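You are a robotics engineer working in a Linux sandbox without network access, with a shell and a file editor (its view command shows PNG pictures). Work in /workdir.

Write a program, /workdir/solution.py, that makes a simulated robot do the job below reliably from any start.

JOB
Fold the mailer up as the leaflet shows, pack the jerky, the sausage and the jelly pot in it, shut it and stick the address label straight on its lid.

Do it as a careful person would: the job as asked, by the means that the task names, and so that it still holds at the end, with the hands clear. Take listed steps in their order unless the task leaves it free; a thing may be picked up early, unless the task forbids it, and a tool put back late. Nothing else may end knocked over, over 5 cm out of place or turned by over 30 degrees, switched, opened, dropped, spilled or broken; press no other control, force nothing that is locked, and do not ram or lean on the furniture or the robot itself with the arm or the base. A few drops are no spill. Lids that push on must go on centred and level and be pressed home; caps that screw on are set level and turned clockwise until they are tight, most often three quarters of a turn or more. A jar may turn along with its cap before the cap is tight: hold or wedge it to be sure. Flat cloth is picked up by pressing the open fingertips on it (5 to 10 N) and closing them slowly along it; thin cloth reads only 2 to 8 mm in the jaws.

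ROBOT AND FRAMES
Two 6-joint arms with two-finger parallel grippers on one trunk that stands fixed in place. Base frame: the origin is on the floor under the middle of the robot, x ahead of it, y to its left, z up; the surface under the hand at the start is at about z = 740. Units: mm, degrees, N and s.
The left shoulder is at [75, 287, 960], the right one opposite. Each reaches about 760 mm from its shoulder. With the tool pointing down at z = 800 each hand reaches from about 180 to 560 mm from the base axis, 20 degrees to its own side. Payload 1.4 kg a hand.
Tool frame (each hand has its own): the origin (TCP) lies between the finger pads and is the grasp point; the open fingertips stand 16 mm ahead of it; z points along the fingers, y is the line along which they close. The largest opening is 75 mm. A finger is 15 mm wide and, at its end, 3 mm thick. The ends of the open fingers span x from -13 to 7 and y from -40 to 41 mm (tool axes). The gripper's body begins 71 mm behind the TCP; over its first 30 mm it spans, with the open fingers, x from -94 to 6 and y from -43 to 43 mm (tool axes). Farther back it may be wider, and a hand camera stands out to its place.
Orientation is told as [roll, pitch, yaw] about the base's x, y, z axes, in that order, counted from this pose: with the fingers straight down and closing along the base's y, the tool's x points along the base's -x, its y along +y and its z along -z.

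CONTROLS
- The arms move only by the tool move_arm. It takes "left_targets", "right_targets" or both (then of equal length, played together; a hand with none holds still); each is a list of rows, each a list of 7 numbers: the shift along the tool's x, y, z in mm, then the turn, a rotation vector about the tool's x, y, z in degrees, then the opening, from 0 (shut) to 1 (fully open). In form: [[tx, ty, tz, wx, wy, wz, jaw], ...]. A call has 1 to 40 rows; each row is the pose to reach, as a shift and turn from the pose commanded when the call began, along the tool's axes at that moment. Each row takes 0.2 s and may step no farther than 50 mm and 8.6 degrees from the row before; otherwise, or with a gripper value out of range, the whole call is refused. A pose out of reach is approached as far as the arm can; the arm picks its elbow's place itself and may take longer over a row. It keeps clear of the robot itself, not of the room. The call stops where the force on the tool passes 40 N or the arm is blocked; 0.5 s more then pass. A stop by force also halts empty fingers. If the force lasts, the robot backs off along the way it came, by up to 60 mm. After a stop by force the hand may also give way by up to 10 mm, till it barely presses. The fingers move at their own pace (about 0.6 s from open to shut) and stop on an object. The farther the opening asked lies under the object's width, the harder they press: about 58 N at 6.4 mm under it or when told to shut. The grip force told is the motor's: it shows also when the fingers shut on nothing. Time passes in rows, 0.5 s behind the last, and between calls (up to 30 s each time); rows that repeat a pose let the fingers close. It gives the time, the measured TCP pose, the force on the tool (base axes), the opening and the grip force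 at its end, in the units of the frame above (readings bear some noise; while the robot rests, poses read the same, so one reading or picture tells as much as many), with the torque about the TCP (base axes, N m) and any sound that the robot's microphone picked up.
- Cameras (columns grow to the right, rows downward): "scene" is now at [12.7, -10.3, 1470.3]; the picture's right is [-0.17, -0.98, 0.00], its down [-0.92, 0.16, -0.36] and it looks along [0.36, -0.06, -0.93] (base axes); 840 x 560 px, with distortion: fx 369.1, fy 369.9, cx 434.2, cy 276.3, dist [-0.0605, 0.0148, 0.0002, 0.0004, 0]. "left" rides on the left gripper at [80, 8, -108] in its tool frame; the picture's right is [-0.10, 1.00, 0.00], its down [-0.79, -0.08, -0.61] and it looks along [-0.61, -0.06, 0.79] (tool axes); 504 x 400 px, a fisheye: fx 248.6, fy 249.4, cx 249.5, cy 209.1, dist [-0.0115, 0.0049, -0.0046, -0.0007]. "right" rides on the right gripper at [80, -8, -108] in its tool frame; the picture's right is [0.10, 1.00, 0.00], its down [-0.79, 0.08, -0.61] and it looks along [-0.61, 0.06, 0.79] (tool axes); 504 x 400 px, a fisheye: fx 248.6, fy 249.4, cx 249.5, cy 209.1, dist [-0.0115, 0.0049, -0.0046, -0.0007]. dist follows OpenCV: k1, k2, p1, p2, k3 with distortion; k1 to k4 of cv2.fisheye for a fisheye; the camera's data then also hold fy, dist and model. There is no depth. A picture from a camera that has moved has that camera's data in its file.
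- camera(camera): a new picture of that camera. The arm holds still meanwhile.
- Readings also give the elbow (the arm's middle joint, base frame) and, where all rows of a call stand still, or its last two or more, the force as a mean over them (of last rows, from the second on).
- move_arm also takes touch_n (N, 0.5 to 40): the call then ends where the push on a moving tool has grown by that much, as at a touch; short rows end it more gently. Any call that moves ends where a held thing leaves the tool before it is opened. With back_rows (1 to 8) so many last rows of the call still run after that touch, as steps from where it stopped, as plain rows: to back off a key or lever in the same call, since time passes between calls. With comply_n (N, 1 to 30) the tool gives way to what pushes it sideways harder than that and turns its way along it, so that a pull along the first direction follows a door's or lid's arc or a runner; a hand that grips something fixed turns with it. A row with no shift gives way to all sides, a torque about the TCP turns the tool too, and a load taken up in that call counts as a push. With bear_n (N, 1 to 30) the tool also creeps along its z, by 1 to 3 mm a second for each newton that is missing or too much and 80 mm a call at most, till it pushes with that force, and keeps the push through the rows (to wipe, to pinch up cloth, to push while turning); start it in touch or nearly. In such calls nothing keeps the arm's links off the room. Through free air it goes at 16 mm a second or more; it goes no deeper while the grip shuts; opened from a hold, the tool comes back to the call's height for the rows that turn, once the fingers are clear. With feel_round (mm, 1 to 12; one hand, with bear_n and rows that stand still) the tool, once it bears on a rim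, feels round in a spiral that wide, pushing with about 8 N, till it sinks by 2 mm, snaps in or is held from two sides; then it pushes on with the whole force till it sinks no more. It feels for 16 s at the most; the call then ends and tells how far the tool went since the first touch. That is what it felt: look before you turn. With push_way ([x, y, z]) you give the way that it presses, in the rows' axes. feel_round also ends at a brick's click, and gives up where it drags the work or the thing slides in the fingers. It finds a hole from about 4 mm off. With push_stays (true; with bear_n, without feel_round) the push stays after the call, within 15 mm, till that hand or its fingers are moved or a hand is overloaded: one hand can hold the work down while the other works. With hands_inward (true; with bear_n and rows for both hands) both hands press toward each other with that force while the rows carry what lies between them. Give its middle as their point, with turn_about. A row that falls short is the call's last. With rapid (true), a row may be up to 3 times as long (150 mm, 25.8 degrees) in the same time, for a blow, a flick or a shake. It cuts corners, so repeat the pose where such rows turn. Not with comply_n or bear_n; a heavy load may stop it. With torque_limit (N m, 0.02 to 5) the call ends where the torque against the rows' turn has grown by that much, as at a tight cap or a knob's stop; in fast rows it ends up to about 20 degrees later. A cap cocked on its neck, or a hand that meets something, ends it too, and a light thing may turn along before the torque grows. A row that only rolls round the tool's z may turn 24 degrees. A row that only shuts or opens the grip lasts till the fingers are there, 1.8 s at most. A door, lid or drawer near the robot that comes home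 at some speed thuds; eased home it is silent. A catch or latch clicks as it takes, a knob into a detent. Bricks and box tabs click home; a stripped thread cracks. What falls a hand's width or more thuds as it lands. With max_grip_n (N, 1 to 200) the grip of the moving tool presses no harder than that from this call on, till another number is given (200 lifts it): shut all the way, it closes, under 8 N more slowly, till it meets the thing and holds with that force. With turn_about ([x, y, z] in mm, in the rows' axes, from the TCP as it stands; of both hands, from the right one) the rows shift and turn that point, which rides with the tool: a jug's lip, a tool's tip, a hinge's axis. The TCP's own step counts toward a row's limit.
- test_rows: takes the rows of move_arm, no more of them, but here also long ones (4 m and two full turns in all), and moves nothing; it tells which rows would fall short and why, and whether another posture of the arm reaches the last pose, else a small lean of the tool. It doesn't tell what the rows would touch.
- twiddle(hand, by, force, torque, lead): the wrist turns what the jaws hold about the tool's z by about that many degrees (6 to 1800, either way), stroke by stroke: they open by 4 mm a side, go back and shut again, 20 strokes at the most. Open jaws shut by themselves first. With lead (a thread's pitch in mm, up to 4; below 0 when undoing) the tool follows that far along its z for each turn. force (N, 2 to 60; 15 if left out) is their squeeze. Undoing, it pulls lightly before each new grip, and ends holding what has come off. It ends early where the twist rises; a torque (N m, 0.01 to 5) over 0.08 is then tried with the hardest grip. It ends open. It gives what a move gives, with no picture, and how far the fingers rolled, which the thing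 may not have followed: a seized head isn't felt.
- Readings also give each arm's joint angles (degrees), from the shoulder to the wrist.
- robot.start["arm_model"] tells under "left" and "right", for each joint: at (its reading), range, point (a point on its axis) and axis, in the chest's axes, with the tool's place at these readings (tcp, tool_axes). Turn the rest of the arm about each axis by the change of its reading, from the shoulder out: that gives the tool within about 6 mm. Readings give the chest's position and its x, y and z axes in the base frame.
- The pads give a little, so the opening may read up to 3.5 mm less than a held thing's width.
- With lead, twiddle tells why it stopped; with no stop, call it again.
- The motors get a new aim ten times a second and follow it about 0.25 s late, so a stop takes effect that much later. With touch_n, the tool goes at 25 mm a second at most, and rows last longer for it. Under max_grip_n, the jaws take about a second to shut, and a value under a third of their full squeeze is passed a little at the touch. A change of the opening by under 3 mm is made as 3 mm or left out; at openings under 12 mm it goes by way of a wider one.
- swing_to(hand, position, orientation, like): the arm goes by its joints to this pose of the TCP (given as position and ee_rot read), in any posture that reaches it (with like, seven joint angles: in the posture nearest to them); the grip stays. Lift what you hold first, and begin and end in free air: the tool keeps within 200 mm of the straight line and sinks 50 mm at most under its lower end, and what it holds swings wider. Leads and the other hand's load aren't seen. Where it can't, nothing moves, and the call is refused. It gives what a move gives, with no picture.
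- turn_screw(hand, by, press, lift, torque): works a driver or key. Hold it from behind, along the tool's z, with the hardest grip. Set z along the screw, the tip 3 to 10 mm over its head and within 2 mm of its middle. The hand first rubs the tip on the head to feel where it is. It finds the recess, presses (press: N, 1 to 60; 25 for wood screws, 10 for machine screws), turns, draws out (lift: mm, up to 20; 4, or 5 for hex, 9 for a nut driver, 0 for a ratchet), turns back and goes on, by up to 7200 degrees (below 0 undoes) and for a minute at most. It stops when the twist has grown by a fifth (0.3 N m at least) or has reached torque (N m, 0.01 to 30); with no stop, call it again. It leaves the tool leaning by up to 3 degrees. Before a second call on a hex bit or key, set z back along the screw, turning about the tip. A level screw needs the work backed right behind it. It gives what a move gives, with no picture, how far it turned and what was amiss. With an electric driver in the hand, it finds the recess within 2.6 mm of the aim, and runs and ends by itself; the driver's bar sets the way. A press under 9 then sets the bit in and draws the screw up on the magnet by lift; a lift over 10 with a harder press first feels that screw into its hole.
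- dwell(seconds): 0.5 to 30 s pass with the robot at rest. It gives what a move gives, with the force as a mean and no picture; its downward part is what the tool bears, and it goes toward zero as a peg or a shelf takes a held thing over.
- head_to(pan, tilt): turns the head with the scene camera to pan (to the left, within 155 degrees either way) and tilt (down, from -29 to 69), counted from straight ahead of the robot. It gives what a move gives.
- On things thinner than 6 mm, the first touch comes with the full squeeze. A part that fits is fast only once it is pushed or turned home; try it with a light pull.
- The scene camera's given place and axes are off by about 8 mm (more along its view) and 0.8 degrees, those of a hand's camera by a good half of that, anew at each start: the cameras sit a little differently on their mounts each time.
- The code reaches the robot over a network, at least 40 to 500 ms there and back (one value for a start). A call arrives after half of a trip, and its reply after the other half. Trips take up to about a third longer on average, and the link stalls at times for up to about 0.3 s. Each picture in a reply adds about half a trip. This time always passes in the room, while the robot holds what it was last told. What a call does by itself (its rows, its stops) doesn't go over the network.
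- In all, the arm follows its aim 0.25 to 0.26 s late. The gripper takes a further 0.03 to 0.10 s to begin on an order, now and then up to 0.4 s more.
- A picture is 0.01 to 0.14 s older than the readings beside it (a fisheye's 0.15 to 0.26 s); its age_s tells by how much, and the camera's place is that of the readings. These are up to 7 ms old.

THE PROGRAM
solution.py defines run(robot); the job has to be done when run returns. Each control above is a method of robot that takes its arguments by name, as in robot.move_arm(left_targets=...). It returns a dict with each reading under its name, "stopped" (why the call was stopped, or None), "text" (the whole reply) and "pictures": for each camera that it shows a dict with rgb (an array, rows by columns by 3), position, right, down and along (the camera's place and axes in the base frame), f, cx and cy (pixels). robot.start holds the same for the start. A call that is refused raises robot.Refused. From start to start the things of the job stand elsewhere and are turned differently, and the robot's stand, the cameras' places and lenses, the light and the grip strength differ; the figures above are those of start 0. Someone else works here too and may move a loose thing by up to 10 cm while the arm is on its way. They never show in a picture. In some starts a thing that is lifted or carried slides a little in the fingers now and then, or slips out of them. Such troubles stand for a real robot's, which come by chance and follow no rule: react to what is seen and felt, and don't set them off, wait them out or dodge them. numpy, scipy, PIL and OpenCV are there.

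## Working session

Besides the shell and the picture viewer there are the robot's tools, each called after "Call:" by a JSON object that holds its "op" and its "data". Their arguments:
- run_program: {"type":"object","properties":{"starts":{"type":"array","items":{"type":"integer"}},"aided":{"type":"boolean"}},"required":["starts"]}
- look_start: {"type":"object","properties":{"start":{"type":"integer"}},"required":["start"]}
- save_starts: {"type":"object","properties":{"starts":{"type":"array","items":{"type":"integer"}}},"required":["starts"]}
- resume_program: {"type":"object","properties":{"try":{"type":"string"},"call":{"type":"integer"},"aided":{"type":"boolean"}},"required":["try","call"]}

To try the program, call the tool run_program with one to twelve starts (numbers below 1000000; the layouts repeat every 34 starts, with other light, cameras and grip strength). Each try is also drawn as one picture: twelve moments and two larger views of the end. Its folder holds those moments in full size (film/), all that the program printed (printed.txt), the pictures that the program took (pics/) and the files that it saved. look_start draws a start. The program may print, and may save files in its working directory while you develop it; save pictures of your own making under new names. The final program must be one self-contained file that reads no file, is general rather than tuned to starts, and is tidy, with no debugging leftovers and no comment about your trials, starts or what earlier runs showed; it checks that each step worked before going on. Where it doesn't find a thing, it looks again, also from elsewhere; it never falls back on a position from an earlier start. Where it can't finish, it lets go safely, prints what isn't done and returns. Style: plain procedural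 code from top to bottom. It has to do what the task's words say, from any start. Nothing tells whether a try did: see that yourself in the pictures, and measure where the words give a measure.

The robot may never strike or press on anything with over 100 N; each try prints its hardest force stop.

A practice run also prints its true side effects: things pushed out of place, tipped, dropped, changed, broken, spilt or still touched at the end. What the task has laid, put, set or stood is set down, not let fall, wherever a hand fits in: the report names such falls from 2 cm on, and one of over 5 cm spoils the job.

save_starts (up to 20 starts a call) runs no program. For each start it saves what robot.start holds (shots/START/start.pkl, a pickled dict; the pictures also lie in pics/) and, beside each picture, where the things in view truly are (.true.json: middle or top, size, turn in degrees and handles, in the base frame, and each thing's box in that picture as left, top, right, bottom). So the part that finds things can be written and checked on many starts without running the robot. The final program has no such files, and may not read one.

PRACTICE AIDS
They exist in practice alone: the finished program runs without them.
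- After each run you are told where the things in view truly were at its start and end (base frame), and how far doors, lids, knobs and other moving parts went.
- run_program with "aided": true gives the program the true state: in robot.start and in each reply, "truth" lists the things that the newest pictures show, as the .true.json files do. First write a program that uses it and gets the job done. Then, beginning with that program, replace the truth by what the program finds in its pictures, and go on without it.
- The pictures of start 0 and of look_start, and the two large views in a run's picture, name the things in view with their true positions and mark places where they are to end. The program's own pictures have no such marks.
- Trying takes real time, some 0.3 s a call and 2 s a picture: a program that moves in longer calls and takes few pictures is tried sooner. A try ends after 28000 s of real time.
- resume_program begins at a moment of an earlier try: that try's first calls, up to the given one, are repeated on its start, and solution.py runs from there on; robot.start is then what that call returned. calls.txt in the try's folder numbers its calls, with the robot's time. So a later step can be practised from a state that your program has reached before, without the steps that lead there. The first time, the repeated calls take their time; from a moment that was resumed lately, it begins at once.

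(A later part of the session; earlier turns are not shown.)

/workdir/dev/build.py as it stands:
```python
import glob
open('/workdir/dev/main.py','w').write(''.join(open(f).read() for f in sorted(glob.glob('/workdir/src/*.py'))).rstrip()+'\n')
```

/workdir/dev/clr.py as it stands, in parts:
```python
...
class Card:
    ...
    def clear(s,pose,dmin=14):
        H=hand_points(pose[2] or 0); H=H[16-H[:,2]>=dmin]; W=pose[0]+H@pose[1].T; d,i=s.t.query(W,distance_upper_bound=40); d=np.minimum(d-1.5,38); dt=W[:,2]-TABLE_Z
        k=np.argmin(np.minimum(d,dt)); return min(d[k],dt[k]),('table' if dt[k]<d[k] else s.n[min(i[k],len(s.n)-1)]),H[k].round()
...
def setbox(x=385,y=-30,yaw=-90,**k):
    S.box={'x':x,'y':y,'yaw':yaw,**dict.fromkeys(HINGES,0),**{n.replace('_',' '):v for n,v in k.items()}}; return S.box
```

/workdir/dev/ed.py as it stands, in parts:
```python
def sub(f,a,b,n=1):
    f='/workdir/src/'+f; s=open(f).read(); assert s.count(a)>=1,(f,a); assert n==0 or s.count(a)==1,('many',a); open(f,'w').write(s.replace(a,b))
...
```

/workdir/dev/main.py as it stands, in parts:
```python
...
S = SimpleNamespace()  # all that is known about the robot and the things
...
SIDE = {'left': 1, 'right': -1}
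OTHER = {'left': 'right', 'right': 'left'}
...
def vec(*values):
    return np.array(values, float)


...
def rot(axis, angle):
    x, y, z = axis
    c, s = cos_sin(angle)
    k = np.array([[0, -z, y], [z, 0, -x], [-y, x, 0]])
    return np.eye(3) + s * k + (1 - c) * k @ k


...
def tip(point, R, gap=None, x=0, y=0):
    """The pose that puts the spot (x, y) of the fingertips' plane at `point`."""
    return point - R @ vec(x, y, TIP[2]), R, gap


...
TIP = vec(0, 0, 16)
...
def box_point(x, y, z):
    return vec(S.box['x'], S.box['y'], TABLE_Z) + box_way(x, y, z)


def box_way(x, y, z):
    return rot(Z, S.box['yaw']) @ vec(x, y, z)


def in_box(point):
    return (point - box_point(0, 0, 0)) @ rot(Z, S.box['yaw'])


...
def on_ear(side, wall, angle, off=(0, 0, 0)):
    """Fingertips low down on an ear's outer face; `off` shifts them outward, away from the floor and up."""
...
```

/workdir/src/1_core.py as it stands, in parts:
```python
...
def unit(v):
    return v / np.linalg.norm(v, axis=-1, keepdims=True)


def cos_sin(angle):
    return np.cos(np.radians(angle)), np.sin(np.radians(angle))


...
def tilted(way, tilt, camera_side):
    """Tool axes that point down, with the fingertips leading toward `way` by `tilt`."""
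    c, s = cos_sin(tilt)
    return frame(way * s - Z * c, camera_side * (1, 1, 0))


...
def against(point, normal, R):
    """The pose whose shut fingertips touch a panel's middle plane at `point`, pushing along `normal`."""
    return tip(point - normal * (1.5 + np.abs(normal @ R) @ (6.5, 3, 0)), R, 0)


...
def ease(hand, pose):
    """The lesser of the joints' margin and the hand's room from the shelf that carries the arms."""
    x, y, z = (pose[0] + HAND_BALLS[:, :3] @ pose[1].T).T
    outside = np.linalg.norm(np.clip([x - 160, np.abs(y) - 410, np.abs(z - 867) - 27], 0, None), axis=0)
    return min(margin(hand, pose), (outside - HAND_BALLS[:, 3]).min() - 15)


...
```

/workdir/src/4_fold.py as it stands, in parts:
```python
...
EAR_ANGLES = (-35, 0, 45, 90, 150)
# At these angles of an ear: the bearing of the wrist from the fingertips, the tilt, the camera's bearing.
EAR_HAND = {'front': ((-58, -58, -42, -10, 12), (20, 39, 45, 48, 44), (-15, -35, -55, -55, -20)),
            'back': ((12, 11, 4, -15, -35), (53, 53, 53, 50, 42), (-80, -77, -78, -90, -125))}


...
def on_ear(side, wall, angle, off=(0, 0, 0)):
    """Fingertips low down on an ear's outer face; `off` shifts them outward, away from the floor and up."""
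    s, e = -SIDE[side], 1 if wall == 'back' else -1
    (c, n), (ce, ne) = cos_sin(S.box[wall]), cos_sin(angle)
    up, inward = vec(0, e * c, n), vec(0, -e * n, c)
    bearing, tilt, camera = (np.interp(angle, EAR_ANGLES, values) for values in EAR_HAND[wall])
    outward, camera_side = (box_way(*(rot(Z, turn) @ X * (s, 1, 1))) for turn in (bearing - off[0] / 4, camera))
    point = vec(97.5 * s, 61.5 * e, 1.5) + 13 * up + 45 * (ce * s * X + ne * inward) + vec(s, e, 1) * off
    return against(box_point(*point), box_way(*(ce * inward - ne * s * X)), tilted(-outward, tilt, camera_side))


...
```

```bash
cd /workdir && sed -n '/== 4/,$p' runs/085_start31/log.txt | cut -c1-200 | head -110
```

```text
== 4 folding up the back wall call 213 t387 real 470
  232 hook:1225 B=4 lid=4 l[ 0 314 37]g0
  233 hook:1226 B=0 lid=-0 l[ -1 328 40]g0
  248 hook:1231 B=5 lid=5 l[ -1 312 40]g0
  249 hook:1232 B=11 lid=11 tf=4 l[ -1 299 87]g0
  250 fold_back_wa:1287  l[ -1 296 92]g0 left hand out of reach, approached as far as the arm can:row 2 (row 2: joint 4 at its end (1 is at the shoulder); short by 2.0 mm and 6.0 degrees)
  252 fold_back_wa:1289 B=99 lid=6 tf=-1 l[ 3 48 83]g0
  254 LOOK fold_back_wa:1290 d0.013 0.7s err 5.1,3.2,-0.2 F=101/86 B=101/99 lid=5/6 lfe=-24/-14
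  255 overbend:1240 B=101 lid=4 l[-6 47 68]g0
  256 overbend:1240 B=109 lid=-8 l[-6 38 65]g0
  257 overbend:1240 B=116 lid=-18 l[-6 30 61]g0
  258 overbend:1240 F=86 B=126 lid=-32 l[-4 23 50]g0
  259 overbend:1240 B=134 lid=-42 l[-4 17 45]g0
  260 overbend:1240 B=138 lid=-47 lbe=-5 rbe=-5 l[-4 14 42]g0
  261 overbend:1240 B=142 lid=-52 lbe=-13 rbe=-13 l[-4 12 39]g0
  262 overbend:1240 B=144 lid=-55 lbe=-19 rbe=-19 l[-4 10 37]g0
  263 overbend:1240 lbe=-22 rbe=-22 l[-4 10 36]g0
  264 overbend:1241 B=147 lid=-58 lbe=-28 rbe=-28 
  265 overbend:1242 B=80 lid=-32 lbe=-14 rbe=-14 l[-5 94 37]g0
  266 fold_back_wa:1297  l[ -7 235 75]g0 left hand out of reach, approached as far as the arm can:row 9 (row 9: joint 4 at its end (1 is at the shoulder); short by 17.0 mm and 0.0 degrees)
  274 LOOK look_at_wall:1251 d0.000 2.2s err 0.5,2.5,-0.0 F=85/85 lfe=-15/-14 lbe=-15/-14 rbe=-15/-14
== 5 turning call 274 t524 real 650
  277 carry_to:1332 M397,46,0 y-2 t0 F=90 r[-34 -62 39]g2
  278 carry_to:1333 M395,113,1 y-53 t0 B=76 r[-74 53 41]g2
  279 carry_to:1334 F=88 r[-74 53 40]g45
  285 LOOK look_at_wall:1251 d0.000 3.0s err -0.8,1.9,0.2 F=91/88 B=75/76 rfe=-17/-13
  288 carry_to:1332 F=90 l[-35 -63 39]g2
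  289 carry_to:1333 M395,160,1 y-89 t0 B=71 l[-103  -1  37]g2
  290 carry_to:1334 F=88 l[-104  2  37]g45
  296 LOOK look_at_wall:1251 d0.000 2.5s err -1.9,2.1,-0.1 F=87/88 B=70/71 rfe=-13/-13
== 6 folding in the right ears call 296 t579 real 707
  304 fold_ear:1372 rfe=-11 r[143 -73 13]g0
  305 fold_ear:1372 rfe=2 r[144 -63 13]g0
  306 fold_ear:1372 F=91 rfe=16 r[144 -52 14]g0
  307 fold_ear:1372 rfe=30 r[140 -41 16]g0
  308 fold_ear:1372 rfe=52 r[129 -27 17]g0
  309 fold_ear:1372 rfe=68 r[119 -18 19]g0
  310 fold_ear:1372 rfe=81 r[107 -16 18]g0
  311 fold_ear:1372 F=88 rfe=94 r[ 96 -14 18]g0
  312 fold_ear:1372 F=86 rfe=112 r[ 81 -18 18]g0
  313 fold_ear:1372 rfe=125 r[ 71 -24 17]g0
  314 fold_ear:1372 F=85 rfe=139 r[ 63 -31 18]g0
  315 fold_ear:1372 rfe=146 r[ 60 -35 17]g0
  316 fold_ear:1372 rfe=149 r[ 59 -36 16]g0
  318 fold_ear:1374 rfe=89 r[129 -30 14]g0
  322 fold_ear:1372 rbe=-11 r[135 87  4]g0
  323 fold_ear:1372 rbe=-0 r[141 77  6]g0
  324 fold_ear:1372 rbe=10 r[145 67 12]g0
  325 fold_ear:1372 rbe=19 r[144 58 17]g0
  326 fold_ear:1372 rbe=34 r[139 46 21]g0
  327 fold_ear:1372 rbe=53 r[129 33 25]g0
  328 fold_ear:1372 rbe=68 r[117 25 26]g0
  329 fold_ear:1372 rbe=80 r[108 22 27]g0
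  330 fold_ear:1372 rbe=96 r[92 23 30]g0
  331 fold_ear:1372 rbe=110 r[81 24 28]g0
  332 fold_ear:1372 rbe=123 r[73 29 28]g0
  333 fold_ear:1372 rbe=142 r[63 40 30]g0
  334 fold_ear:1372 rbe=148 r[59 40 21]g0
  337 fold_ear:1374 rbe=88 r[128 35 27]g0
  340 LOOK fold_ears:1505 d0.000 1.0s err -1.0,1.6,-0.1 rfe=86/89 rbe=85/88
  344 right_back_w:1392 B=76 rw=3 r[130 116 92]g0
  345 right_back_w:1392 B=81 rw=7 r[130 102 101]g0
  346 right_back_w:1392 B=86 rw=12 r[130 89 107]g0
  347 right_back_w:1392 B=92 lid=-22 rw=14 r[128 79 129]g0
  348 right_back_w:1392 lid=-11 rw=17 r[128 64 130]g0
  350 right_back_w:1394 B=82 rw=6 r[178 104 110]g0
  352 right_front_:1406 lid=-22 r[ 81 -104 108]g0
  353 right_front_:1407 F=92 r[ 80 -70 47]g0
  354 right_front_:1408 F=88 r[ 81 -96 106]g0
  356 LOOK right_walls:1493 d0.003 0.5s err -0.5,2.5,-0.1 F=86/88 lid=-19/-22 rw=-2/6
== 7 locking the right side call 356 t692 real 852
  374 hook:1225 ro=5 rt=3 ri=3 r[241 -6 23]g0
  375 hook:1226 ro=0 rt=1 ri=1 r[255 -9 22]g0
  387 hook:1231 ro=6 rt=5 ri=5 r[239 -5 26]g0
  388 hook:1232 ro=13 rt=11 ri=10 r[229 -6 53]g0
  389 raise_side:1418 ro=86 rt=7 ri=6 r[ 99 -8 125]g0
  391 LOOK raise_side:1420 d0.008 0.6s err -1.9,4.1,-0.3 rfe=83/89 rw=-1/6 ro=84/87 rt=3/7 ri=16/6
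  392 roll_over:1441 rbe=90 ro=90 r[118  3 109]g75
  393 roll_over:1442 rt=64 ri=54 r[89 -6 58]g75
  394 lock_side:1469 rt=71 ri=90 r[90 29 29]g28
  395 lock_side:1471 rt=75 ri=88 r[91 30 23]g28
  396 lock_side:1473 rt=71 ri=110 r[97 31 24]g9
  401 lock_side:1473 M396,162,0 y-88 t0 r[97 32 24]g9
  406 lock_side:1473 rt=69 ri=111 r[96 32 24]g9
  408 lock_side:1475 rt=75 ri=97 r[99 30 18]g19
  411 lock_side:1480 ro=89 rt=66 ri=93 r[88 33 26]g35
  412 lock_side:1481 rbe=88 ro=52 rt=43 ri=66 r[ 93 32 111]g35
  418 LOOK fold_side:1522 d0.005 0.6s err -1.5,1.4,-0.2 rw=-0/6 ro=52/52 rt=89/43 ri=90/66
  421 LOOK fold_side:1526 d0.000 1.2s err -1.6,1.8,-0.3 rw=0/6 rt=39/43 ri=75/66
  429 right_back_w:1392 B=85 rw=8 r[129 94 105]g0
  430 right_back_w:1392 B=88 rw=12 r[129 85 110]g0
  431 right_back_w:1392 B=92 rw=14 r[129 77 120]g0
  432 right_back_w:1392 rw=16 r[129 71 122]g0
  433 right_back_w:1392 M394,160,0 y-90 t0 r[130 62 122]g0
  435 right_back_w:1394 B=82 rw=6 r[179 103 109]g0
  438 right_front_:1407 M397,161,0 y-88 t0 rt=46 ri=70 r[ 80 -74 46]g0
  439 right_front_:1408 ro=50 rt=43 ri=66 r[ 81 -95 107]g0
  441 LOOK right_walls:1493 d0.001 0.6s err -0.6,3.0,0.3 B=80/82 lid=-18/-23 rw=1/6 rt=36/43 ri=72/66
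  443 regain_side:1456 rbe=90 ro=90 r[71 -6 66]g62
  444 lock_side:1469 ri=100 r[90 27 27]g28
  445 lock_side:1471 ro=89 ri=91 r[90 27 23]g28
  446 lock_side:1473 M398,163,1 y-87 t0 ro=90 ri=110 r[94 29 25]g8 STOP stopped in row 1 (left hand): the force on the tool passed its limit at 40 N (the readings are from after
  450 lock_side:1476 ri=109 r[99 26 17]g20
  452 lock_side:1473 ri=111 r[96 31 24]g9
  454 lock_side:1475 ri=96 r[98 29 19]g20
  456 lock_side:1479 F=87 ri=94 r[92 32 23]g20
  457 lock_side:1473 ri=111 r[95 33 24]g8
  459 lock_side:1475 ri=109 r[97 30 19]g20
  460 lock_side:1476 M399,165,1 y-87 t0 ri=102 r[88 36 28]g20 STOP stopped in row 3 (right hand): the arm was blocked (hand on something outside); the commanded pose is now
  462 lock_side:1479 ri=99 r[89 34 24]g20
```

```bash
cd /workdir && for s in 17 22 31 9 2; do echo "--- $s"; awk '/== 3/,/== 5/' runs/085_start$s/log.txt | grep overbend | cut -c1-120 | awk '{printf "%s | ", $0} /1242/{print ""}' | sed 's/overbend:124[0-9]//g' | rev | cut -c1-330 | rev; grep -E "right_back_w:1394|right_front_:1408" runs/085_start$s/log.txt | head -2; done
```

```text
--- 17
--- 22
  324 right_back_w:1394 B=85 rw=5 r[180 103 113]g0
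  328 right_front_:1408 F=86 r[ 81 -96 107]g0
--- 31
  350 right_back_w:1394 B=82 rw=6 r[178 104 110]g0
  354 right_front_:1408 F=88 r[ 81 -96 106]g0
--- 9
  294 right_back_w:1394 B=79 rw=6 r[179 104 109]g0
  298 right_front_:1408 F=88 r[ 82 -97 106]g0
--- 2
  340 right_back_w:1394 B=83 rw=8 r[180 104 113]g0
  344 right_front_:1408 F=88 r[ 81 -97 107]g0bash: rev: command not found
bash: rev: command not found
bash: rev: command not found
bash: rev: command not found
bash: rev: command not found
bash: rev: command not found
bash: rev: command not found
bash: rev: command not found
bash: rev: command not found
bash: rev: command not found
```

```bash
cd /workdir && for s in 17 22 31 9 2; do echo "--- $s"; awk '/== 3/,/== 5/' runs/085_start$s/log.txt | grep -E "overbend:124[0-2]" | grep -B3 1242 | cut -c1-130; grep -E "right_back_w" runs/085_start$s/log.txt | head -7|tail -3; done
```

```text
--- 17
  157 overbend:1240 F=142 lfe=-15 rfe=-15 r[ 25 -22 38]g0
  158 overbend:1240 lfe=-18 rfe=-18 r[ 25 -21 36]g0
  159 overbend:1241 F=146 lfe=-26 rfe=-26 
  160 overbend:1242 F=87 lfe=-12 rfe=-12 r[ 22 -120  22]g0
--
  219 overbend:1240 B=143 lid=-54 lbe=-18 rbe=-18 l[ 0 16 35]g0
  220 overbend:1240 lbe=-21 rbe=-21 l[ 0 16 34]g0
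  221 overbend:1241 M385,-32,0 y-4 t0 B=146 lid=-58 lbe=-28 rbe=-28 
  222 overbend:1242 B=80 lid=-31 lbe=-13 rbe=-13 l[ -2 114 24]g0
--- 22
  164 overbend:1240 F=140 lfe=-10 rfe=-10 r[ 25 -21 38]g0
  165 overbend:1240 F=142 lfe=-15 rfe=-15 r[ 25 -20 36]g0
  166 overbend:1241 F=144 lfe=-21 rfe=-21 
  167 overbend:1242 F=86 lfe=-9 rfe=-9 r[ 23 -120  21]g0
--
  228 overbend:1240 B=143 lid=-53 lbe=-18 rbe=-18 l[-3 19 32]g0
  229 overbend:1240 B=146 lid=-56 lbe=-24 rbe=-24 l[-3 17 30]g0
  230 overbend:1241 B=150 lid=-60 lbe=-39 rbe=-39 
  231 overbend:1242 B=82 lid=-33 lbe=-20 rbe=-20 l[ -4 115 20]g0
  320 right_back_w:1392 B=92 lid=-26 rw=8 r[130 88 116]g0
  321 right_back_w:1392 lid=-18 rw=15 r[128 73 123]g0
  324 right_back_w:1394 B=85 rw=5 r[180 103 113]g0
--- 31
  203 overbend:1240 F=143 lfe=-17 rfe=-17 r[ 25 -18 37]g0
  204 overbend:1240 F=145 lfe=-21 rfe=-21 r[ 25 -17 35]g0
  205 overbend:1241 F=147 lfe=-28 rfe=-28 
  206 overbend:1242 F=88 lfe=-14 rfe=-14 r[ 28 -115  25]g0
--
  262 overbend:1240 B=144 lid=-55 lbe=-19 rbe=-19 l[-4 10 37]g0
  263 overbend:1240 lbe=-22 rbe=-22 l[-4 10 36]g0
  264 overbend:1241 B=147 lid=-58 lbe=-28 rbe=-28 
  265 overbend:1242 B=80 lid=-32 lbe=-14 rbe=-14 l[-5 94 37]g0
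  348 right_back_w:1392 lid=-11 rw=17 r[128 64 130]g0
  350 right_back_w:1394 B=82 rw=6 r[178 104 110]g0
  429 right_back_w:1392 B=85 rw=8 r[129 94 105]g0
--- 9
  144 overbend:1240 F=143 lfe=-17 rfe=-17 r[ 25 -17 37]g0
  145 overbend:1240 lfe=-20 rfe=-20 r[ 25 -16 36]g0
  146 overbend:1241 F=146 lfe=-28 rfe=-28 
  147 overbend:1242 F=87 lfe=-13 rfe=-13 r[ 27 -115  25]g0
--
  208 overbend:1240 B=140 lid=-53 lbe=-9 rbe=-9 l[-2 15 33]g0
  209 overbend:1240 lid=-55 lbe=-12 rbe=-12 l[-2 14 31]g0
  210 overbend:1241 B=142 lid=-56 lbe=-16 rbe=-16 
  211 overbend:1242 B=77 lid=-30 lbe=-4 rbe=-4 l[ -4 101 32]g0
  291 right_back_w:1392 B=92 lid=-21 r[127 82 132]g0
  292 right_back_w:1392 lid=-11 rw=17 r[127 64 132]g0
  294 right_back_w:1394 B=79 rw=6 r[179 104 109]g0
--- 2
  193 overbend:1240 F=143 lfe=-17 rfe=-17 r[ 25 -18 37]g0
  194 overbend:1240 F=145 lfe=-22 rfe=-22 r[ 25 -17 36]g0
  195 overbend:1241 F=147 lfe=-28 rfe=-28 
  196 overbend:1242 F=88 lfe=-13 rfe=-13 r[ 24 -115  22]g0
--
  255 overbend:1240 M393,-29,0 y0 t0 B=143 lid=-50 lbe=-18 rbe=-18 l[ 2 15 35]g0
  256 overbend:1240 B=145 lid=-53 lbe=-23 rbe=-23 l[ 2 14 33]g0
  257 overbend:1241 B=147 lid=-55 lbe=-28 rbe=-28 
  258 overbend:1242 B=81 lid=-29 lbe=-13 rbe=-13 l[ 1 113 22]g0
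  337 right_back_w:1392 lid=-17 rw=11 r[128 77 124]g0
  338 right_back_w:1392 rw=18 r[127 62 125]g0
  340 right_back_w:1394 B=83 rw=8 r[180 104 113]g0
```

```bash
cd /workdir && cat dev/clr.py; cat dev/ed.py; for s in 17 2; do awk '/== 8/,/== 9/' runs/085_start$s/log.txt | grep -E "fold_ear|LOOK" | tail -12 | cut -c1-150; done
```

```text
import sys; sys.path.insert(0,'/workdir/dev')
from main import *
import main
from scipy.spatial import cKDTree
np.set_printoptions(precision=1,suppress=True,linewidth=200)
S.errors={'scene':np.zeros(6),'left':np.zeros(15),'right':np.zeros(15)}
def fill(outline,c=3):
    o=np.array(outline,np.float32); g=np.mgrid[o[:,0].min():o[:,0].max()+.1:c,o[:,1].min():o[:,1].max()+.1:c].reshape(2,-1).T
    g=g[[cv2.pointPolygonTest(o,tuple(map(float,p)),False)>=0 for p in g]]
    return np.vstack([np.c_[g,np.full(len(g),1.5)],closed_line([(x,y,1.5) for x,y in outline],c)])
FACE={n:fill(p[3]) for n,p in PANELS.items()}
def frames(box):
    F={'floor':(rot(Z,box['yaw']),vec(box['x'],box['y'],TABLE_Z))}
    for name in HINGES:
        parent,hinge,(dx,dy),_=PANELS[name]; (R,p),fold,hinge=F[parent],rot((dy,-dx,0),box[name]),vec(*hinge,1.5)
        F[name]=R@fold,p+R@(hinge-fold@hinge)
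    return F
class Card:
    def __init__(s,box,skip=()):
        F=frames(box); N=[n for n in F if n not in skip]; s.P=np.vstack([FACE[n]@F[n][0].T+F[n][1] for n in N]); s.n=np.concatenate([[n]*len(FACE[n]) for n in N]); s.t=cKDTree(s.P)
    def clear(s,pose,dmin=14):
        H=hand_points(pose[2] or 0); H=H[16-H[:,2]>=dmin]; W=pose[0]+H@pose[1].T; d,i=s.t.query(W,distance_upper_bound=40); d=np.minimum(d-1.5,38); dt=W[:,2]-TABLE_Z
        k=np.argmin(np.minimum(d,dt)); return min(d[k],dt[k]),('table' if dt[k]<d[k] else s.n[min(i[k],len(s.n)-1)]),H[k].round()
_c={}
def hand_points(gap):
    gap=round(gap/4)*4
    if gap in _c: return _c[gap]
    P=[]
    for d in np.r_[0:40:4,40:88:6]:
        x0=np.interp(d,[0,20,40,60,76,87],[-6,-21,-38,-55,-94,-94]); x1=7+3*min(d/60,1); t=np.interp(d,[0,30,87],[3,8,30])
        for s in(1,-1):
            for x in np.linspace(x0,x1,int((x1-x0)/5)+2): P.append((x,s*(gap/2+t*np.interp(x,[x0,x0*.5,7],[.6,1,1])),16-d)); P.append((x,s*gap/2,16-d))
    for z in(-71,-85,-101):
        for x in np.arange(-94,7,10):
            for y in np.arange(-60,61,10):
                if z==-71 or abs(y)==60 or x in(-94,6): P.append((x,y,z))
    for z in range(-105,-230,-12):
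        for a in range(0,360,24): P.append((-44+33*cos_sin(a)[0],33*cos_sin(a)[1],z))
    for x in range(10,75,8): P.append((x,0,-105))
    for a in(-1,0,1):
        for b in(-1,0,1):
            for c in(-1,0,1): P.append((90+17*a,18*b,-118+17*c))
    _c[gap]=np.array(P,float); return _c[gap]
def setbox(x=385,y=-30,yaw=-90,**k):
    S.box={'x':x,'y':y,'yaw':yaw,**dict.fromkeys(HINGES,0),**{n.replace('_',' '):v for n,v in k.items()}}; return S.box
def sub(f,a,b,n=1):
    f='/workdir/src/'+f; s=open(f).read(); assert s.count(a)>=1,(f,a); assert n==0 or s.count(a)==1,('many',a); open(f,'w').write(s.replace(a,b))
def between(f,a,b,new):
    f='/workdir/src/'+f; s=open(f).read(); i=s.index(a); j=s.index(b,i+1) if b else len(s); open(f,'w').write(s[:i]+new+s[j:])
  379 LOOK look_at_wall:1251 d0.000 0.9s err -3.1,21.5,0.0 F=88/84 B=88/74 lid=-24/-32 rbe=90/37 ro=90/0 rt=90/-0 ri=90/0
  421 LOOK fold_ears:1505 d0.000 0.7s err 0.6,18.9,-2.5 F=88/84 B=88/74 lid=-26/-32 lfe=78/-12 lbe=82/-13 rbe=90/37 ro=90/0 rt=90/-0 ri=90/0
  434 fold_ear:1372 lbe=22 l[-142  54  16]g0
  435 fold_ear:1372 lbe=38 l[-140  38  13]g0
  436 fold_ear:1372 lbe=57 l[-128  26  14]g0
  437 fold_ear:1372 lbe=71 l[-118  19  15]g0
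  438 fold_ear:1372 lbe=85 l[-106  15  15]g0
  439 fold_ear:1372 lbe=100 l[-93 14 17]g0
  440 fold_ear:1372 lbe=111 l[-84 19 14]g0
  441 fold_ear:1372 M384,-27,0 y-91 t0 lbe=122 l[-76 23 13]g0
  442 fold_ear:1372 M386,-28,0 y-92 t0 lfe=93 lbe=137 lw=-2 l[-63 32 12]g0
  445 fold_ear:1374 lfe=84 lbe=81 l[-129  29  16]g0
  446 fold_ear:1375 lw=-1 l[-183  28 113]g0
  448 LOOK fold_ears:1505 d0.006 0.8s err -1.1,-2.1,-0.3 lfe=78/84 lbe=79/81 rw=1/8
```

```bash
cd /workdir && cat > dev/t30.py <<'E'
from clr import *
for lid in (-32,-20,-8):
  for side in ('left','right'):
    print(side,lid)
    for a in (-30,0,45,90,120,135,150):
        b=setbox(front=88,back=88 if side=='left' else 75,lid=lid,**{f'{side}_front_ear':90,f'{side}_back_ear':a-8})
        p=on_ear(side,'back',a); c=Card(b,skip=(f'{side} back ear',)).clear(p); c2=Card(b).clear(p,20)
        print('  ',a,in_box(p[0]+p[1]@TIP),'%.1f'%c[0],*c[1:],'| %.1f'%c2[0],*c2[1:],'ease %.0f'%ease(side,p))
E
cd dev && python t30.py
```

```text
left -32
   -30 [-132.4   91.5   13.5] 14.6 left wing [  6. -60. -71.] | 0.6 left back ear [-6. -6. -4.] ease 30
   0 [-142.5   70.3   14.2] 16.4 left outer [8. 6. 0.] | -0.2 left back ear [ 3. -6. -4.] ease 35
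   45 [-134.3   35.1   15.4] 9.0 left wing [-64. -60. -71.] | 1.8 left back ear [ 8. -6. -4.] ease 35
   90 [-101.9   17.    16.1] 3.1 left wing [-94. -40. -71.] | 3.1 left wing [-94. -40. -71.] ease 46
   120 [-78.9  20.8  15.9] 0.4 left wing [-94. -40. -71.] | 0.4 left wing [-94. -40. -71.] ease 49
   135 [-69.5  26.4  15.7] 0.0 left wing [-94. -50. -71.] | 0.0 left wing [-94. -50. -71.] ease 49
   150 [-61.6  34.1  15.5] 0.2 left front ear [ 10.  19. -42.] | 0.2 left front ear [ 10.  19. -42.] ease 50
right -32
   -30 [132.7  92.9   6.5] 9.3 right wing [-24.  60. -71.] | 0.6 right back ear [-10.   7.  -8.] ease 19
   0 [142.5  73.2  11.8] 13.3 right wing [-54.  60. -71.] | -0.9 right back ear [-2.  6. -4.] ease 25
   45 [134.4  39.1  21. ] 9.9 right wing [-94.  60. -71.] | 1.6 right back ear [ 3.  6. -4.] ease 35
   90 [101.9  21.4  25.7] 17.3 right front ear [8. 6. 0.] | 4.9 right back ear [ 8.  6. -4.] ease 42
   120 [78.5 25.3 24.7] 8.7 right front ear [  9.   0. -24.] | 8.0 right back ear [ 8.  6. -4.] ease 48
   135 [69.1 30.8 23.2] 6.3 right front ear [  9. -14. -30.] | 6.3 right front ear [  9. -14. -30.] ease 47
   150 [61.3 38.4 21.1] 3.5 right front ear [ 10. -19. -42.] | 3.5 right front ear [ 10. -19. -42.] ease 46
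left -20
   -30 [-132.4   91.5   13.5] 16.8 table [-94.  60. -71.] | 0.6 left back ear [-6. -6. -4.] ease 30
   0 [-142.5   70.3   14.2] 16.4 left outer [8. 6. 0.] | -0.2 left back ear [ 3. -6. -4.] ease 35
   45 [-134.3   35.1   15.4] 10.3 left wing [-54. -60. -71.] | 1.8 left back ear [ 8. -6. -4.] ease 35
   90 [-101.9   17.    16.1] 0.6 left wing [-84. -50. -71.] | 0.6 left wing [-84. -50. -71.] ease 46
   120 [-78.9  20.8  15.9] -0.5 left wing [-84. -60. -71.] | -0.5 left wing [-84. -60. -71.] ease 49
   135 [-69.5  26.4  15.7] 2.0 left wing [-94. -40. -85.] | 2.0 left wing [-94. -40. -85.] ease 49
   150 [-61.6  34.1  15.5] -0.1 left wing [ -94.  -60. -101.] | -0.1 left wing [ -94.  -60. -101.] ease 50
right -20
   -30 [132.7  92.9   6.5] 9.9 table [-94. -60. -71.] | 0.6 right back ear [-10.   7.  -8.] ease 19
   0 [142.5  73.2  11.8] 14.9 right outer [ 8. -6.  0.] | -0.9 right back ear [-2.  6. -4.] ease 25
   45 [134.4  39.1  21. ] 6.6 right wing [-84.  60. -71.] | 1.6 right back ear [ 3.  6. -4.] ease 35
   90 [101.9  21.4  25.7] 16.5 right wing [-94.  30. -71.] | 4.9 right back ear [ 8.  6. -4.] ease 42
   120 [78.5 25.3 24.7] 8.7 right front ear [  9.   0. -24.] | 8.0 right back ear [ 8.  6. -4.] ease 48
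   135 [69.1 30.8 23.2] 6.3 right front ear [  9. -14. -30.] | 6.3 right front ear [  9. -14. -30.] ease 47
   150 [61.3 38.4 21.1] 3.5 right front ear [ 10. -19. -42.] | 3.5 right front ear [ 10. -19. -42.] ease 46
left -8
   -30 [-132.4   91.5   13.5] 16.8 table [-94.  60. -71.] | 0.6 left back ear [-6. -6. -4.] ease 30
   0 [-142.5   70.3   14.2] 16.4 left outer [8. 6. 0.] | -0.2 left back ear [ 3. -6. -4.] ease 35
   45 [-134.3   35.1   15.4] 12.4 left wing [-44. -60. -71.] | 1.8 left back ear [ 8. -6. -4.] ease 35
   90 [-101.9   17.    16.1] -0.7 left wing [-74. -50. -71.] | -0.7 left wing [-74. -50. -71.] ease 46
   120 [-78.9  20.8  15.9] -0.1 left wing [-74. -40. -71.] | -0.1 left wing [-74. -40. -71.] ease 49
   135 [-69.5  26.4  15.7] -0.1 left wing [-74. -60. -85.] | -0.1 left wing [-74. -60. -85.] ease 49
   150 [-61.6  34.1  15.5] 0.1 left wing [-64. -60. -85.] | 0.1 left wing [-64. -60. -85.] ease 50
right -8
   -30 [132.7  92.9   6.5] 9.9 table [-94. -60. -71.] | 0.6 right back ear [-10.   7.  -8.] ease 19
   0 [142.5  73.2  11.8] 14.9 right outer [ 8. -6.  0.] | -0.9 right back ear [-2.  6. -4.] ease 25
   45 [134.4  39.1  21. ] 9.2 right wing [-74.  60. -71.] | 1.6 right back ear [ 3.  6. -4.] ease 35
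   90 [101.9  21.4  25.7] 6.0 right wing [-94.  40. -71.] | 4.9 right back ear [ 8.  6. -4.] ease 42
   120 [78.5 25.3 24.7] 4.9 right wing [-94.  40. -71.] | 4.9 right wing [-94.  40. -71.] ease 48
   135 [69.1 30.8 23.2] 1.9 right wing [-94.  60. -71.] | 1.9 right wing [-94.  60. -71.] ease 47
   150 [61.3 38.4 21.1] 0.2 right wing [-94.  40. -71.] | 0.2 right wing [-94.  40. -71.] ease 46
```

```bash
cd /workdir/dev && cat > t31.py <<'E'
from clr import *
def pose(side,wall,angle,bearing,tilt,camera,up_,reach=45):
    s, e = -SIDE[side], 1 if wall == 'back' else -1
    (c, n), (ce, ne) = cos_sin(S.box[wall]), cos_sin(angle)
    up, inward = vec(0, e * c, n), vec(0, -e * n, c)
    outward, camera_side = (box_way(*(rot(Z, turn) @ X * (s, 1, 1))) for turn in (bearing, camera))
    point = vec(97.5 * s, 61.5 * e, 1.5) + up_ * up + reach * (ce * s * X + ne * inward)
    return against(box_point(*point), box_way(*(ce * inward - ne * s * X)), tilted(-outward, tilt, camera_side))
for a in (45,90,120,150):
    cases=[]
    for side,back,lid,y in (('left',88,-6,-30),('left',88,-22,-30),('right',72,-33,160),('right',82,-30,-30)):
        b=setbox(y=y,front=88,back=back,lid=lid,**{f'{side}_front_ear':92,f'{side}_back_ear':a-6})
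        cases.append((side,b,Card(b,skip=(f'{side} back ear',)),Card(b)))
    R=[]
    for up in (13,20,27) if a>90 else (13,):
      for bearing in range(-45,21,10):
        for tilt in (35,42,49,56,63):
            for cam in range(-170,-49,15):
                v=[];w=[]
                for side,b,c1,c2 in cases:
                    S.box=b; p=pose(side,'back',a,bearing,tilt,cam,up); e=ease(side,p)
                    if e<10: v=[-9]; break
                    x=c1.clear(p); y=c2.clear(p,24); v.append(min(x[0],y[0]+4)); w.append(x[1])
                    if v[-1]<1: break
                R.append((round(min(v),1),up,bearing,tilt,cam,np.round(v),w))
    R.sort(key=lambda r:-r[0]); print(a)
    for up in (13,20,27):
        for r in [r for r in R if r[1]==up][:4]: print('  ',*r)
E
time python t31.py
```

```text
45
   10.5 13 5 56 -80 [11. 11. 11. 11.] [np.str_('left inner'), np.str_('left inner'), np.str_('right wing'), np.str_('right wing')]
   10.1 13 -5 56 -80 [10. 10. 10. 10.] [np.str_('left inner'), np.str_('left inner'), np.str_('right inner'), np.str_('right inner')]
   10.0 13 -5 56 -65 [11. 11. 10. 10.] [np.str_('left inner'), np.str_('left inner'), np.str_('right inner'), np.str_('right inner')]
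   9.5 13 -5 56 -95 [10. 10. 10. 10.] [np.str_('left inner'), np.str_('left inner'), np.str_('right inner'), np.str_('right inner')]
90
   12.5 13 -35 56 -95 [13. 13. 14. 13.] [np.str_('left front ear'), np.str_('left front ear'), np.str_('right front ear'), np.str_('right front ear')]
   12.0 13 -35 56 -125 [12. 12. 14. 13.] [np.str_('left inner'), np.str_('left inner'), np.str_('right front ear'), np.str_('right front ear')]
   12.0 13 -35 56 -80 [12. 12. 14. 13.] [np.str_('left front ear'), np.str_('left front ear'), np.str_('right front ear'), np.str_('right front ear')]
   11.8 13 -35 56 -110 [12. 12. 15. 13.] [np.str_('left inner'), np.str_('left inner'), np.str_('right front ear'), np.str_('right front ear')]
120
   4.3 13 -25 56 -125 [ 4.  5. 10.  7.] [np.str_('left wing'), np.str_('left inner'), np.str_('right front ear'), np.str_('right front ear')]
   3.6 13 -25 49 -140 [4. 4. 9. 5.] [np.str_('left wing'), np.str_('left front ear'), np.str_('right front ear'), np.str_('right front ear')]
   2.6 13 -25 63 -65 [3. 3. 7. 4.] [np.str_('left front ear'), np.str_('left front ear'), np.str_('right front ear'), np.str_('right front ear')]
   2.2 13 -25 42 -155 [2. 2. 6. 3.] [np.str_('left front ear'), np.str_('left front ear'), np.str_('right front ear'), np.str_('right front ear')]
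   5.7 20 -25 63 -110 [ 6.  6. 13.  8.] [np.str_('left front ear'), np.str_('left front ear'), np.str_('right front ear'), np.str_('right front ear')]
   2.9 20 -25 49 -155 [3. 3. 9. 5.] [np.str_('left front ear'), np.str_('left front ear'), np.str_('right front ear'), np.str_('right front ear')]
   2.9 20 -25 63 -65 [3. 3. 9. 5.] [np.str_('left front ear'), np.str_('left front ear'), np.str_('right front ear'), np.str_('right front ear')]
   2.4 20 -25 42 -155 [2. 2. 9. 4.] [np.str_('left front ear'), np.str_('left front ear'), np.str_('right front ear'), np.str_('right front ear')]
   5.9 27 -25 63 -125 [ 6.  6. 14.  9.] [np.str_('left front ear'), np.str_('left front ear'), np.str_('right front ear'), np.str_('right front ear')]
   4.8 27 -25 56 -140 [ 5.  5. 13.  8.] [np.str_('left front ear'), np.str_('left front ear'), np.str_('right front ear'), np.str_('right front ear')]
   4.8 27 -25 63 -110 [ 5.  6. 15.  9.] [np.str_('left wing'), np.str_('left front ear'), np.str_('right front ear'), np.str_('right front ear')]
   3.4 27 -25 63 -50 [ 3.  3. 11.  6.] [np.str_('left front ear'), np.str_('left front ear'), np.str_('right front ear'), np.str_('right front ear')]
150
   1.1 13 -35 63 -80 [1. 1. 7. 4.] [np.str_('left outer'), np.str_('left outer'), np.str_('right front ear'), np.str_('right front ear')]
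   0.9 13 -35 56 -125 [1.] [np.str_('left wing')]
   0.2 13 -35 49 -140 [0.] [np.str_('left front ear')]
   0.2 13 -35 56 -65 [0.] [np.str_('left wing')]
   1.7 20 -35 63 -80 [2. 3. 9. 5.] [np.str_('left wing'), np.str_('left front ear'), np.str_('right front ear'), np.str_('right front ear')]
   1.6 20 -35 63 -125 [2. 2. 7. 4.] [np.str_('left front ear'), np.str_('left front ear'), np.str_('right front ear'), np.str_('right front ear')]
   0.7 20 -35 56 -110 [2. 1.] [np.str_('left wing'), np.str_('left wing')]
   0.7 20 -25 49 -155 [1.] [np.str_('left wing')]
   2.1 27 -35 63 -125 [ 2.  2. 10.  4.] [np.str_('left front ear'), np.str_('left front ear'), np.str_('right front ear'), np.str_('right front ear')]
   1.4 27 -45 56 -50 [1. 1. 9. 4.] [np.str_('left front ear'), np.str_('left front ear'), np.str_('right outer'), np.str_('right front ear')]
   1.3 27 -35 63 -140 [1. 1. 7. 3.] [np.str_('left front ear'), np.str_('left front ear'), np.str_('right front ear'), np.str_('right front ear')]
   1.2 27 -45 56 -95 [1. 1. 8. 3.] [np.str_('left front ear'), np.str_('left front ear'), np.str_('right front ear'), np.str_('right front ear')]
real	0m23.523s
user	0m23.540s
sys	0m0.091s
```

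```bash
cd /workdir/dev && python - <<'E'
import re
s=open('t31.py').read()
s=s.replace("for a in (45,90,120,150):","for a,reach in ((90,38),(120,36),(150,36),(150,30)):").replace("bearing,tilt,cam,up); e=","bearing,tilt,cam,up,reach); e=").replace("print(a)","print(a,reach)").replace("w.append(x[1])","w.append(str(x[1] if x[0]<y[0]+4 else y[1]))").replace("range(-45,21,10)","range(-50,1,5)").replace("[:4]","[:3]")
open('t31.py','w').write(s)
E
time python t31.py
```

```text
90 38
   11.7 13 -20 56 -110 [12. 12. 14. 14.] ['left inner', 'left inner', 'right back ear', 'right back ear']
   11.6 13 -25 56 -110 [12. 12. 13. 13.] ['left inner', 'left inner', 'right back ear', 'right back ear']
   11.5 13 -35 56 -125 [12. 12. 11. 12.] ['left inner', 'left inner', 'right back ear', 'right back ear']
120 36
   9.5 13 -35 56 -125 [10. 10. 14. 11.] ['left front ear', 'left front ear', 'right front ear', 'right front ear']
   8.2 13 -35 49 -140 [ 8.  8. 12. 10.] ['left wing', 'left front ear', 'right front ear', 'right front ear']
   6.8 13 -30 56 -125 [ 7.  8. 16. 11.] ['left wing', 'left inner', 'right front ear', 'right inner']
   7.7 20 -35 56 -140 [ 8.  8. 14. 11.] ['left inner', 'left inner', 'right front ear', 'right front ear']
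   7.6 20 -35 49 -155 [ 8.  8. 12.  9.] ['left front ear', 'left front ear', 'right front ear', 'right front ear']
   7.4 20 -40 56 -125 [ 7.  7. 13.  9.] ['left front ear', 'left front ear', 'right front ear', 'right front ear']
   10.3 27 -35 63 -125 [10. 10. 18. 13.] ['left front ear', 'left front ear', 'right front ear', 'right front ear']
   9.5 27 -30 63 -125 [ 9.  9. 17. 13.] ['left inner', 'left inner', 'right inner', 'right inner']
   9.2 27 -35 56 -140 [ 9.  9. 16. 12.] ['left front ear', 'left front ear', 'right front ear', 'right front ear']
150 36
   3.9 13 -40 56 -140 [4. 4. 8. 5.] ['left inner', 'left inner', 'right front ear', 'right front ear']
   1.9 13 -45 56 -95 [2. 2. 6. 3.] ['left front ear', 'left front ear', 'right front ear', 'right front ear']
   1.6 13 -45 56 -80 [2. 3. 7. 4.] ['left wing', 'left front ear', 'right front ear', 'right front ear']
   5.3 20 -35 63 -125 [ 5.  5. 10.  7.] ['left inner', 'left inner', 'right inner', 'right inner']
   5.2 20 -40 63 -125 [ 5.  5. 10.  7.] ['left outer', 'left outer', 'right outer', 'right outer']
   3.9 20 -40 63 -80 [ 4.  4. 12.  7.] ['left front ear', 'left front ear', 'right front ear', 'right front ear']
   6.4 27 -40 63 -125 [ 6.  6. 13.  9.] ['left front ear', 'left front ear', 'right front ear', 'right front ear']
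   5.4 27 -40 63 -140 [ 5.  5. 11.  7.] ['left front ear', 'left front ear', 'right inner', 'right front ear']
   3.9 27 -40 63 -110 [ 4.  7. 14.  9.] ['left wing', 'left front ear', 'right front ear', 'right front ear']
150 30
   6.9 13 -45 56 -140 [ 7.  7. 10.  8.] ['left front ear', 'left front ear', 'right front ear', 'right front ear']
   3.8 13 -50 56 -95 [4. 4. 7. 5.] ['left front ear', 'left front ear', 'right front ear', 'right front ear']
   3.8 13 -40 56 -140 [4. 4. 8. 6.] ['left inner', 'left inner', 'right inner', 'right inner']
   7.0 20 -45 56 -140 [ 7.  7. 11.  8.] ['left front ear', 'left front ear', 'right front ear', 'right front ear']
   6.4 20 -45 63 -95 [ 6.  6. 11.  9.] ['left front ear', 'left front ear', 'right outer', 'right outer']
   5.3 20 -45 63 -110 [5. 5. 9. 7.] ['left outer', 'left outer', 'right outer', 'right outer']
   8.3 27 -45 63 -95 [ 8.  8. 13. 10.] ['left front ear', 'left front ear', 'front', 'right front ear']
   8.1 27 -45 63 -110 [ 8.  8. 12. 10.] ['left front ear', 'left front ear', 'front', 'right front ear']
   7.9 27 -45 63 -125 [ 8.  8. 13. 10.] ['left front ear', 'left front ear', 'front', 'right front ear']
real	0m50.041s
user	0m50.010s
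sys	0m0.043s
```

```bash
cd /workdir/dev && python - <<'E'
from ed import *
sub('4_fold.py','''# At these angles of an ear: the bearing of the wrist from the fingertips, the tilt, the camera's bearing.
EAR_HAND = {'front': ((-58, -58, -42, -10, 12), (20, 39, 45, 48, 44), (-15, -35, -55, -55, -20)),
            'back': ((12, 11, 4, -15, -35), (53, 53, 53, 50, 42), (-80, -77, -78, -90, -125))}
''','''# At these angles of an ear: the bearing of the wrist from the fingertips, the tilt, the camera's bearing,
# and how far from the hinge and how high the fingertips touch.
EAR_HAND = {'front': ((-58, -58, -42, -10, 12), (20, 39, 45, 48, 44), (-15, -35, -55, -55, -20), [45] * 5, [13] * 5),
            'back': ((12, 11, 4, -25, -40), (53, 53, 55, 56, 61), (-80, -77, -80, -110, -128),
                     (45, 45, 45, 39, 36), (13, 13, 13, 13, 25))}
''')
sub('4_fold.py','bearing, tilt, camera = (np.interp','bearing, tilt, camera, reach, height = (np.interp')
sub('4_fold.py','+ 13 * up + 45 * (ce','+ height * up + reach * (ce')
E
python build.py; python t30.py | head -40 | tail -24
cat > t32.py <<'E'
from clr import *
def bw(side, back, lid, off, x, along, tilt, lead, cam):
    s = -SIDE[side]
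    (c, n), (cl, nl) = cos_sin(back), cos_sin(back + lid)
    point, normal = box_point(x * s, 61.5 + 69 * c + along * cl, 1.5 + 69 * n + along * nl), box_way(0, -nl, cl)
    return against(point - off * normal, normal, tilted(unit(box_way(-s, lead, 0)), tilt, box_way(0, cam, 0)))
R=[]
for x in (100,110):
 for along in (70,85):
  for tilt in (50,60,68,76):
   for lead in (.15,0,-.15,-.3):
    for cam in (-1,1):
        cs=[];es=[]
        for back,lid in ((70,-35),(82,-30),(92,-15),(92,12),(92,25)):
            for bx,by in ((385,-30),(395,160),(420,60)):
                b=setbox(bx,by,front=88,back=back,lid=lid,right_front_ear=90,right_back_ear=90); p=bw('right',back,lid,0,x,along,tilt,lead,cam); es.append(ease('right',p))
            cs.append(Card(b).clear(p,25)[0])
        R.append((round(min(min(es),15)+min(min(cs),6),1),x,along,tilt,lead,cam,round(min(es)),np.round(cs)))
R.sort(key=lambda r:-r[0])
for r in R[:25]: print(*r)
E
python t32.py
```

```text
left -20
   -30 [-132.4   91.5   13.5] 16.8 table [-94.  60. -71.] | 0.6 left back ear [-6. -6. -4.] ease 30
   0 [-142.5   70.3   14.2] 16.4 left outer [8. 6. 0.] | -0.2 left back ear [ 3. -6. -4.] ease 35
   45 [-134.3   35.1   15.4] 13.0 left inner [  6.  60. -71.] | 2.3 left back ear [ 8. -6. -4.] ease 33
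   90 [-103.2   23.    15.9] 11.6 left inner [  6.  60. -71.] | 5.5 left back ear [ 8. -6. -4.] ease 43
   120 [-81.5  28.1  21.7] 8.4 left front ear [  9. -14. -30.] | 8.4 left front ear [  9. -14. -30.] ease 37
   135 [-74.3  33.5  24.5] 6.3 left front ear [  9.   0. -30.] | 6.3 left front ear [  9.   0. -30.] ease 31
   150 [-68.8  40.   27.3] 4.6 left front ear [ 10.   0. -42.] | 4.6 left front ear [ 10.   0. -42.] ease 27
right -20
   -30 [132.7  92.9   6.5] 9.9 table [-94. -60. -71.] | 0.6 right back ear [-10.   7.  -8.] ease 19
   0 [142.5  73.2  11.8] 14.9 right outer [ 8. -6.  0.] | -0.9 right back ear [-2.  6. -4.] ease 25
   45 [134.4  39.1  21. ] 11.5 right wing [-84.  60. -71.] | 2.2 right back ear [ 3.  6. -4.] ease 33
   90 [103.2  27.2  24.2] 19.9 right inner [  6. -60. -71.] | 4.9 right back ear [ 8.  6. -4.] ease 40
   120 [81.4 33.6 28.6] 13.1 right front ear [  9.   0. -24.] | 9.8 right back ear [ 8.  6. -4.] ease 38
   135 [73.9 39.8 30.1] 11.0 right front ear [ 10.   0. -36.] | 11.0 right front ear [ 10.   0. -36.] ease 36
   150 [68.5 47.  31.3] 10.1 right front ear [ 10. -16. -36.] | 10.1 right front ear [ 10. -16. -36.] ease 31
left -8
   -30 [-132.4   91.5   13.5] 16.8 table [-94.  60. -71.] | 0.6 left back ear [-6. -6. -4.] ease 30
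   0 [-142.5   70.3   14.2] 16.4 left outer [8. 6. 0.] | -0.2 left back ear [ 3. -6. -4.] ease 35
   45 [-134.3   35.1   15.4] 13.0 left inner [  6.  60. -71.] | 2.3 left back ear [ 8. -6. -4.] ease 33
   90 [-103.2   23.    15.9] 11.6 left inner [  6.  60. -71.] | 5.5 left back ear [ 8. -6. -4.] ease 43
   120 [-81.5  28.1  21.7] 7.5 left wing [-74. -60. -71.] | 7.5 left wing [-74. -60. -71.] ease 37
   135 [-74.3  33.5  24.5] 6.3 left front ear [  9.   0. -30.] | 6.3 left front ear [  9.   0. -30.] ease 31
   150 [-68.8  40.   27.3] 4.6 left front ear [ 10.   0. -42.] | 4.6 left front ear [ 10.   0. -42.] ease 27
15.0 110 85 50 0.15 -1 17 [-0.  0.  0.  1.  3.]
14.6 100 85 50 0.15 -1 15 [-0. -0. -0. -0.  2.]
14.3 110 70 60 0.15 -1 29 [-1. -1. -1. -1. -1.]
14.3 110 85 60 0.15 -1 29 [-1. -0. -0.  0. -0.]
14.2 110 70 50 0.15 -1 31 [-0. -1. -1. -1.  2.]
13.9 100 70 68 0.15 -1 21 [-1. -1. -1. -1.  0.]
13.9 100 85 68 0.15 -1 21 [-1. -1. -1. -0. -0.]
13.8 100 70 50 0.15 -1 30 [-1. -1. -1. -1.  2.]
13.8 110 70 68 0.15 -1 21 [-1. -1. -1. -1.  0.]
13.8 110 70 68 0 -1 15 [-1. -1. -0. -0.  1.]
13.8 110 85 68 0.15 -1 21 [-1. -1. -1. -1. -0.]
13.7 100 70 68 0 -1 16 [-1. -1. -1. -0.  1.]
13.6 100 70 60 0.15 -1 29 [-1. -1. -1. -1. -1.]
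13.6 100 85 60 0.15 -1 29 [-0. -1. -0. -1. -0.]
12.5 100 70 76 0.15 -1 14 [-1. -1. -1. -1. -1.]
12.5 100 85 76 0.15 -1 14 [-1. -1. -0. -1. -1.]
12.1 110 85 76 0.15 -1 13 [-0. -1. -0. -1. -1.]
11.9 110 70 76 0.15 -1 13 [-1. -1. -0. -1. -0.]
11.2 110 70 76 0 -1 12 [-1. -1. -0. -1. -0.]
10.9 100 70 76 0 -1 12 [-1. -1. -1. -1. -0.]
10.9 100 85 76 0 -1 12 [-0. -1. -1. -1. -0.]
-0.9 100 85 50 0 -1 0 [-1. -1. -0.  2.  5.]
-1.1 100 70 50 0 -1 0 [-1. -0. -1.  2.  5.]
-1.1 110 70 60 0 -1 0 [-1. -1. -1.  1.  3.]
-1.1 110 85 60 0 -1 0 [-1. -1.  0.  1.  3.]
```

```bash
cd /workdir/dev && cat > t33.py <<'E'
from clr import *
for pitch,y in ((15,-15),(15,-25),(20,-18),(22,-14),(25,-12),(25,-15)):
    o=[]
    for side,by in (('right',-30),('right',160),('left',-30)):
      s=-SIDE[side]
      for lid in (0,12,25):
        b=setbox(385,by,front=90,back=92,lid=lid,right_front_ear=90,right_back_ear=90)
        R = rot(box_way(1, 0, 0), pitch) @ tilted(box_way(s, 0, 0), 8, box_way(0, -1, 0)); p=tip(box_point(-45*s,y,3),R,0)
        c=Card(b,skip=('floor',)).clear(p,25); o.append('%.0f%s'%(c[0],c[1][:2]))
      o.append('e%.0f |'%min(ease(OTHER[side],(p[0]+h*Z,p[1])) for h in (0,110)))
    print(pitch,y,*o)
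E
python t33.py
```

```text
15 -15 0li -1li -1li e48 | 0li -1li -1li e46 | 0li -1li -1li e48 |
15 -25 6fr 4le -0li e38 | 6fr 4le -0li e38 | 6fr 4ri -1fl e38 |
20 -18 6fr 4li -0fl e36 | 6fr 4li -0fl e36 | 6fr 4li -1fl e36 |
22 -14 7fr 3li -1li e37 | 7fr 3li -1li e37 | 6ri 3li -1li e37 |
25 -12 5fr 5fr 1li e36 | 5fr 5fr 1li e35 | 4ri 4ri 1li e36 |
25 -15 2fr 2fr -1li e33 | 2fr 2fr -1li e33 | 2fr 2fr -1li e33 |
```

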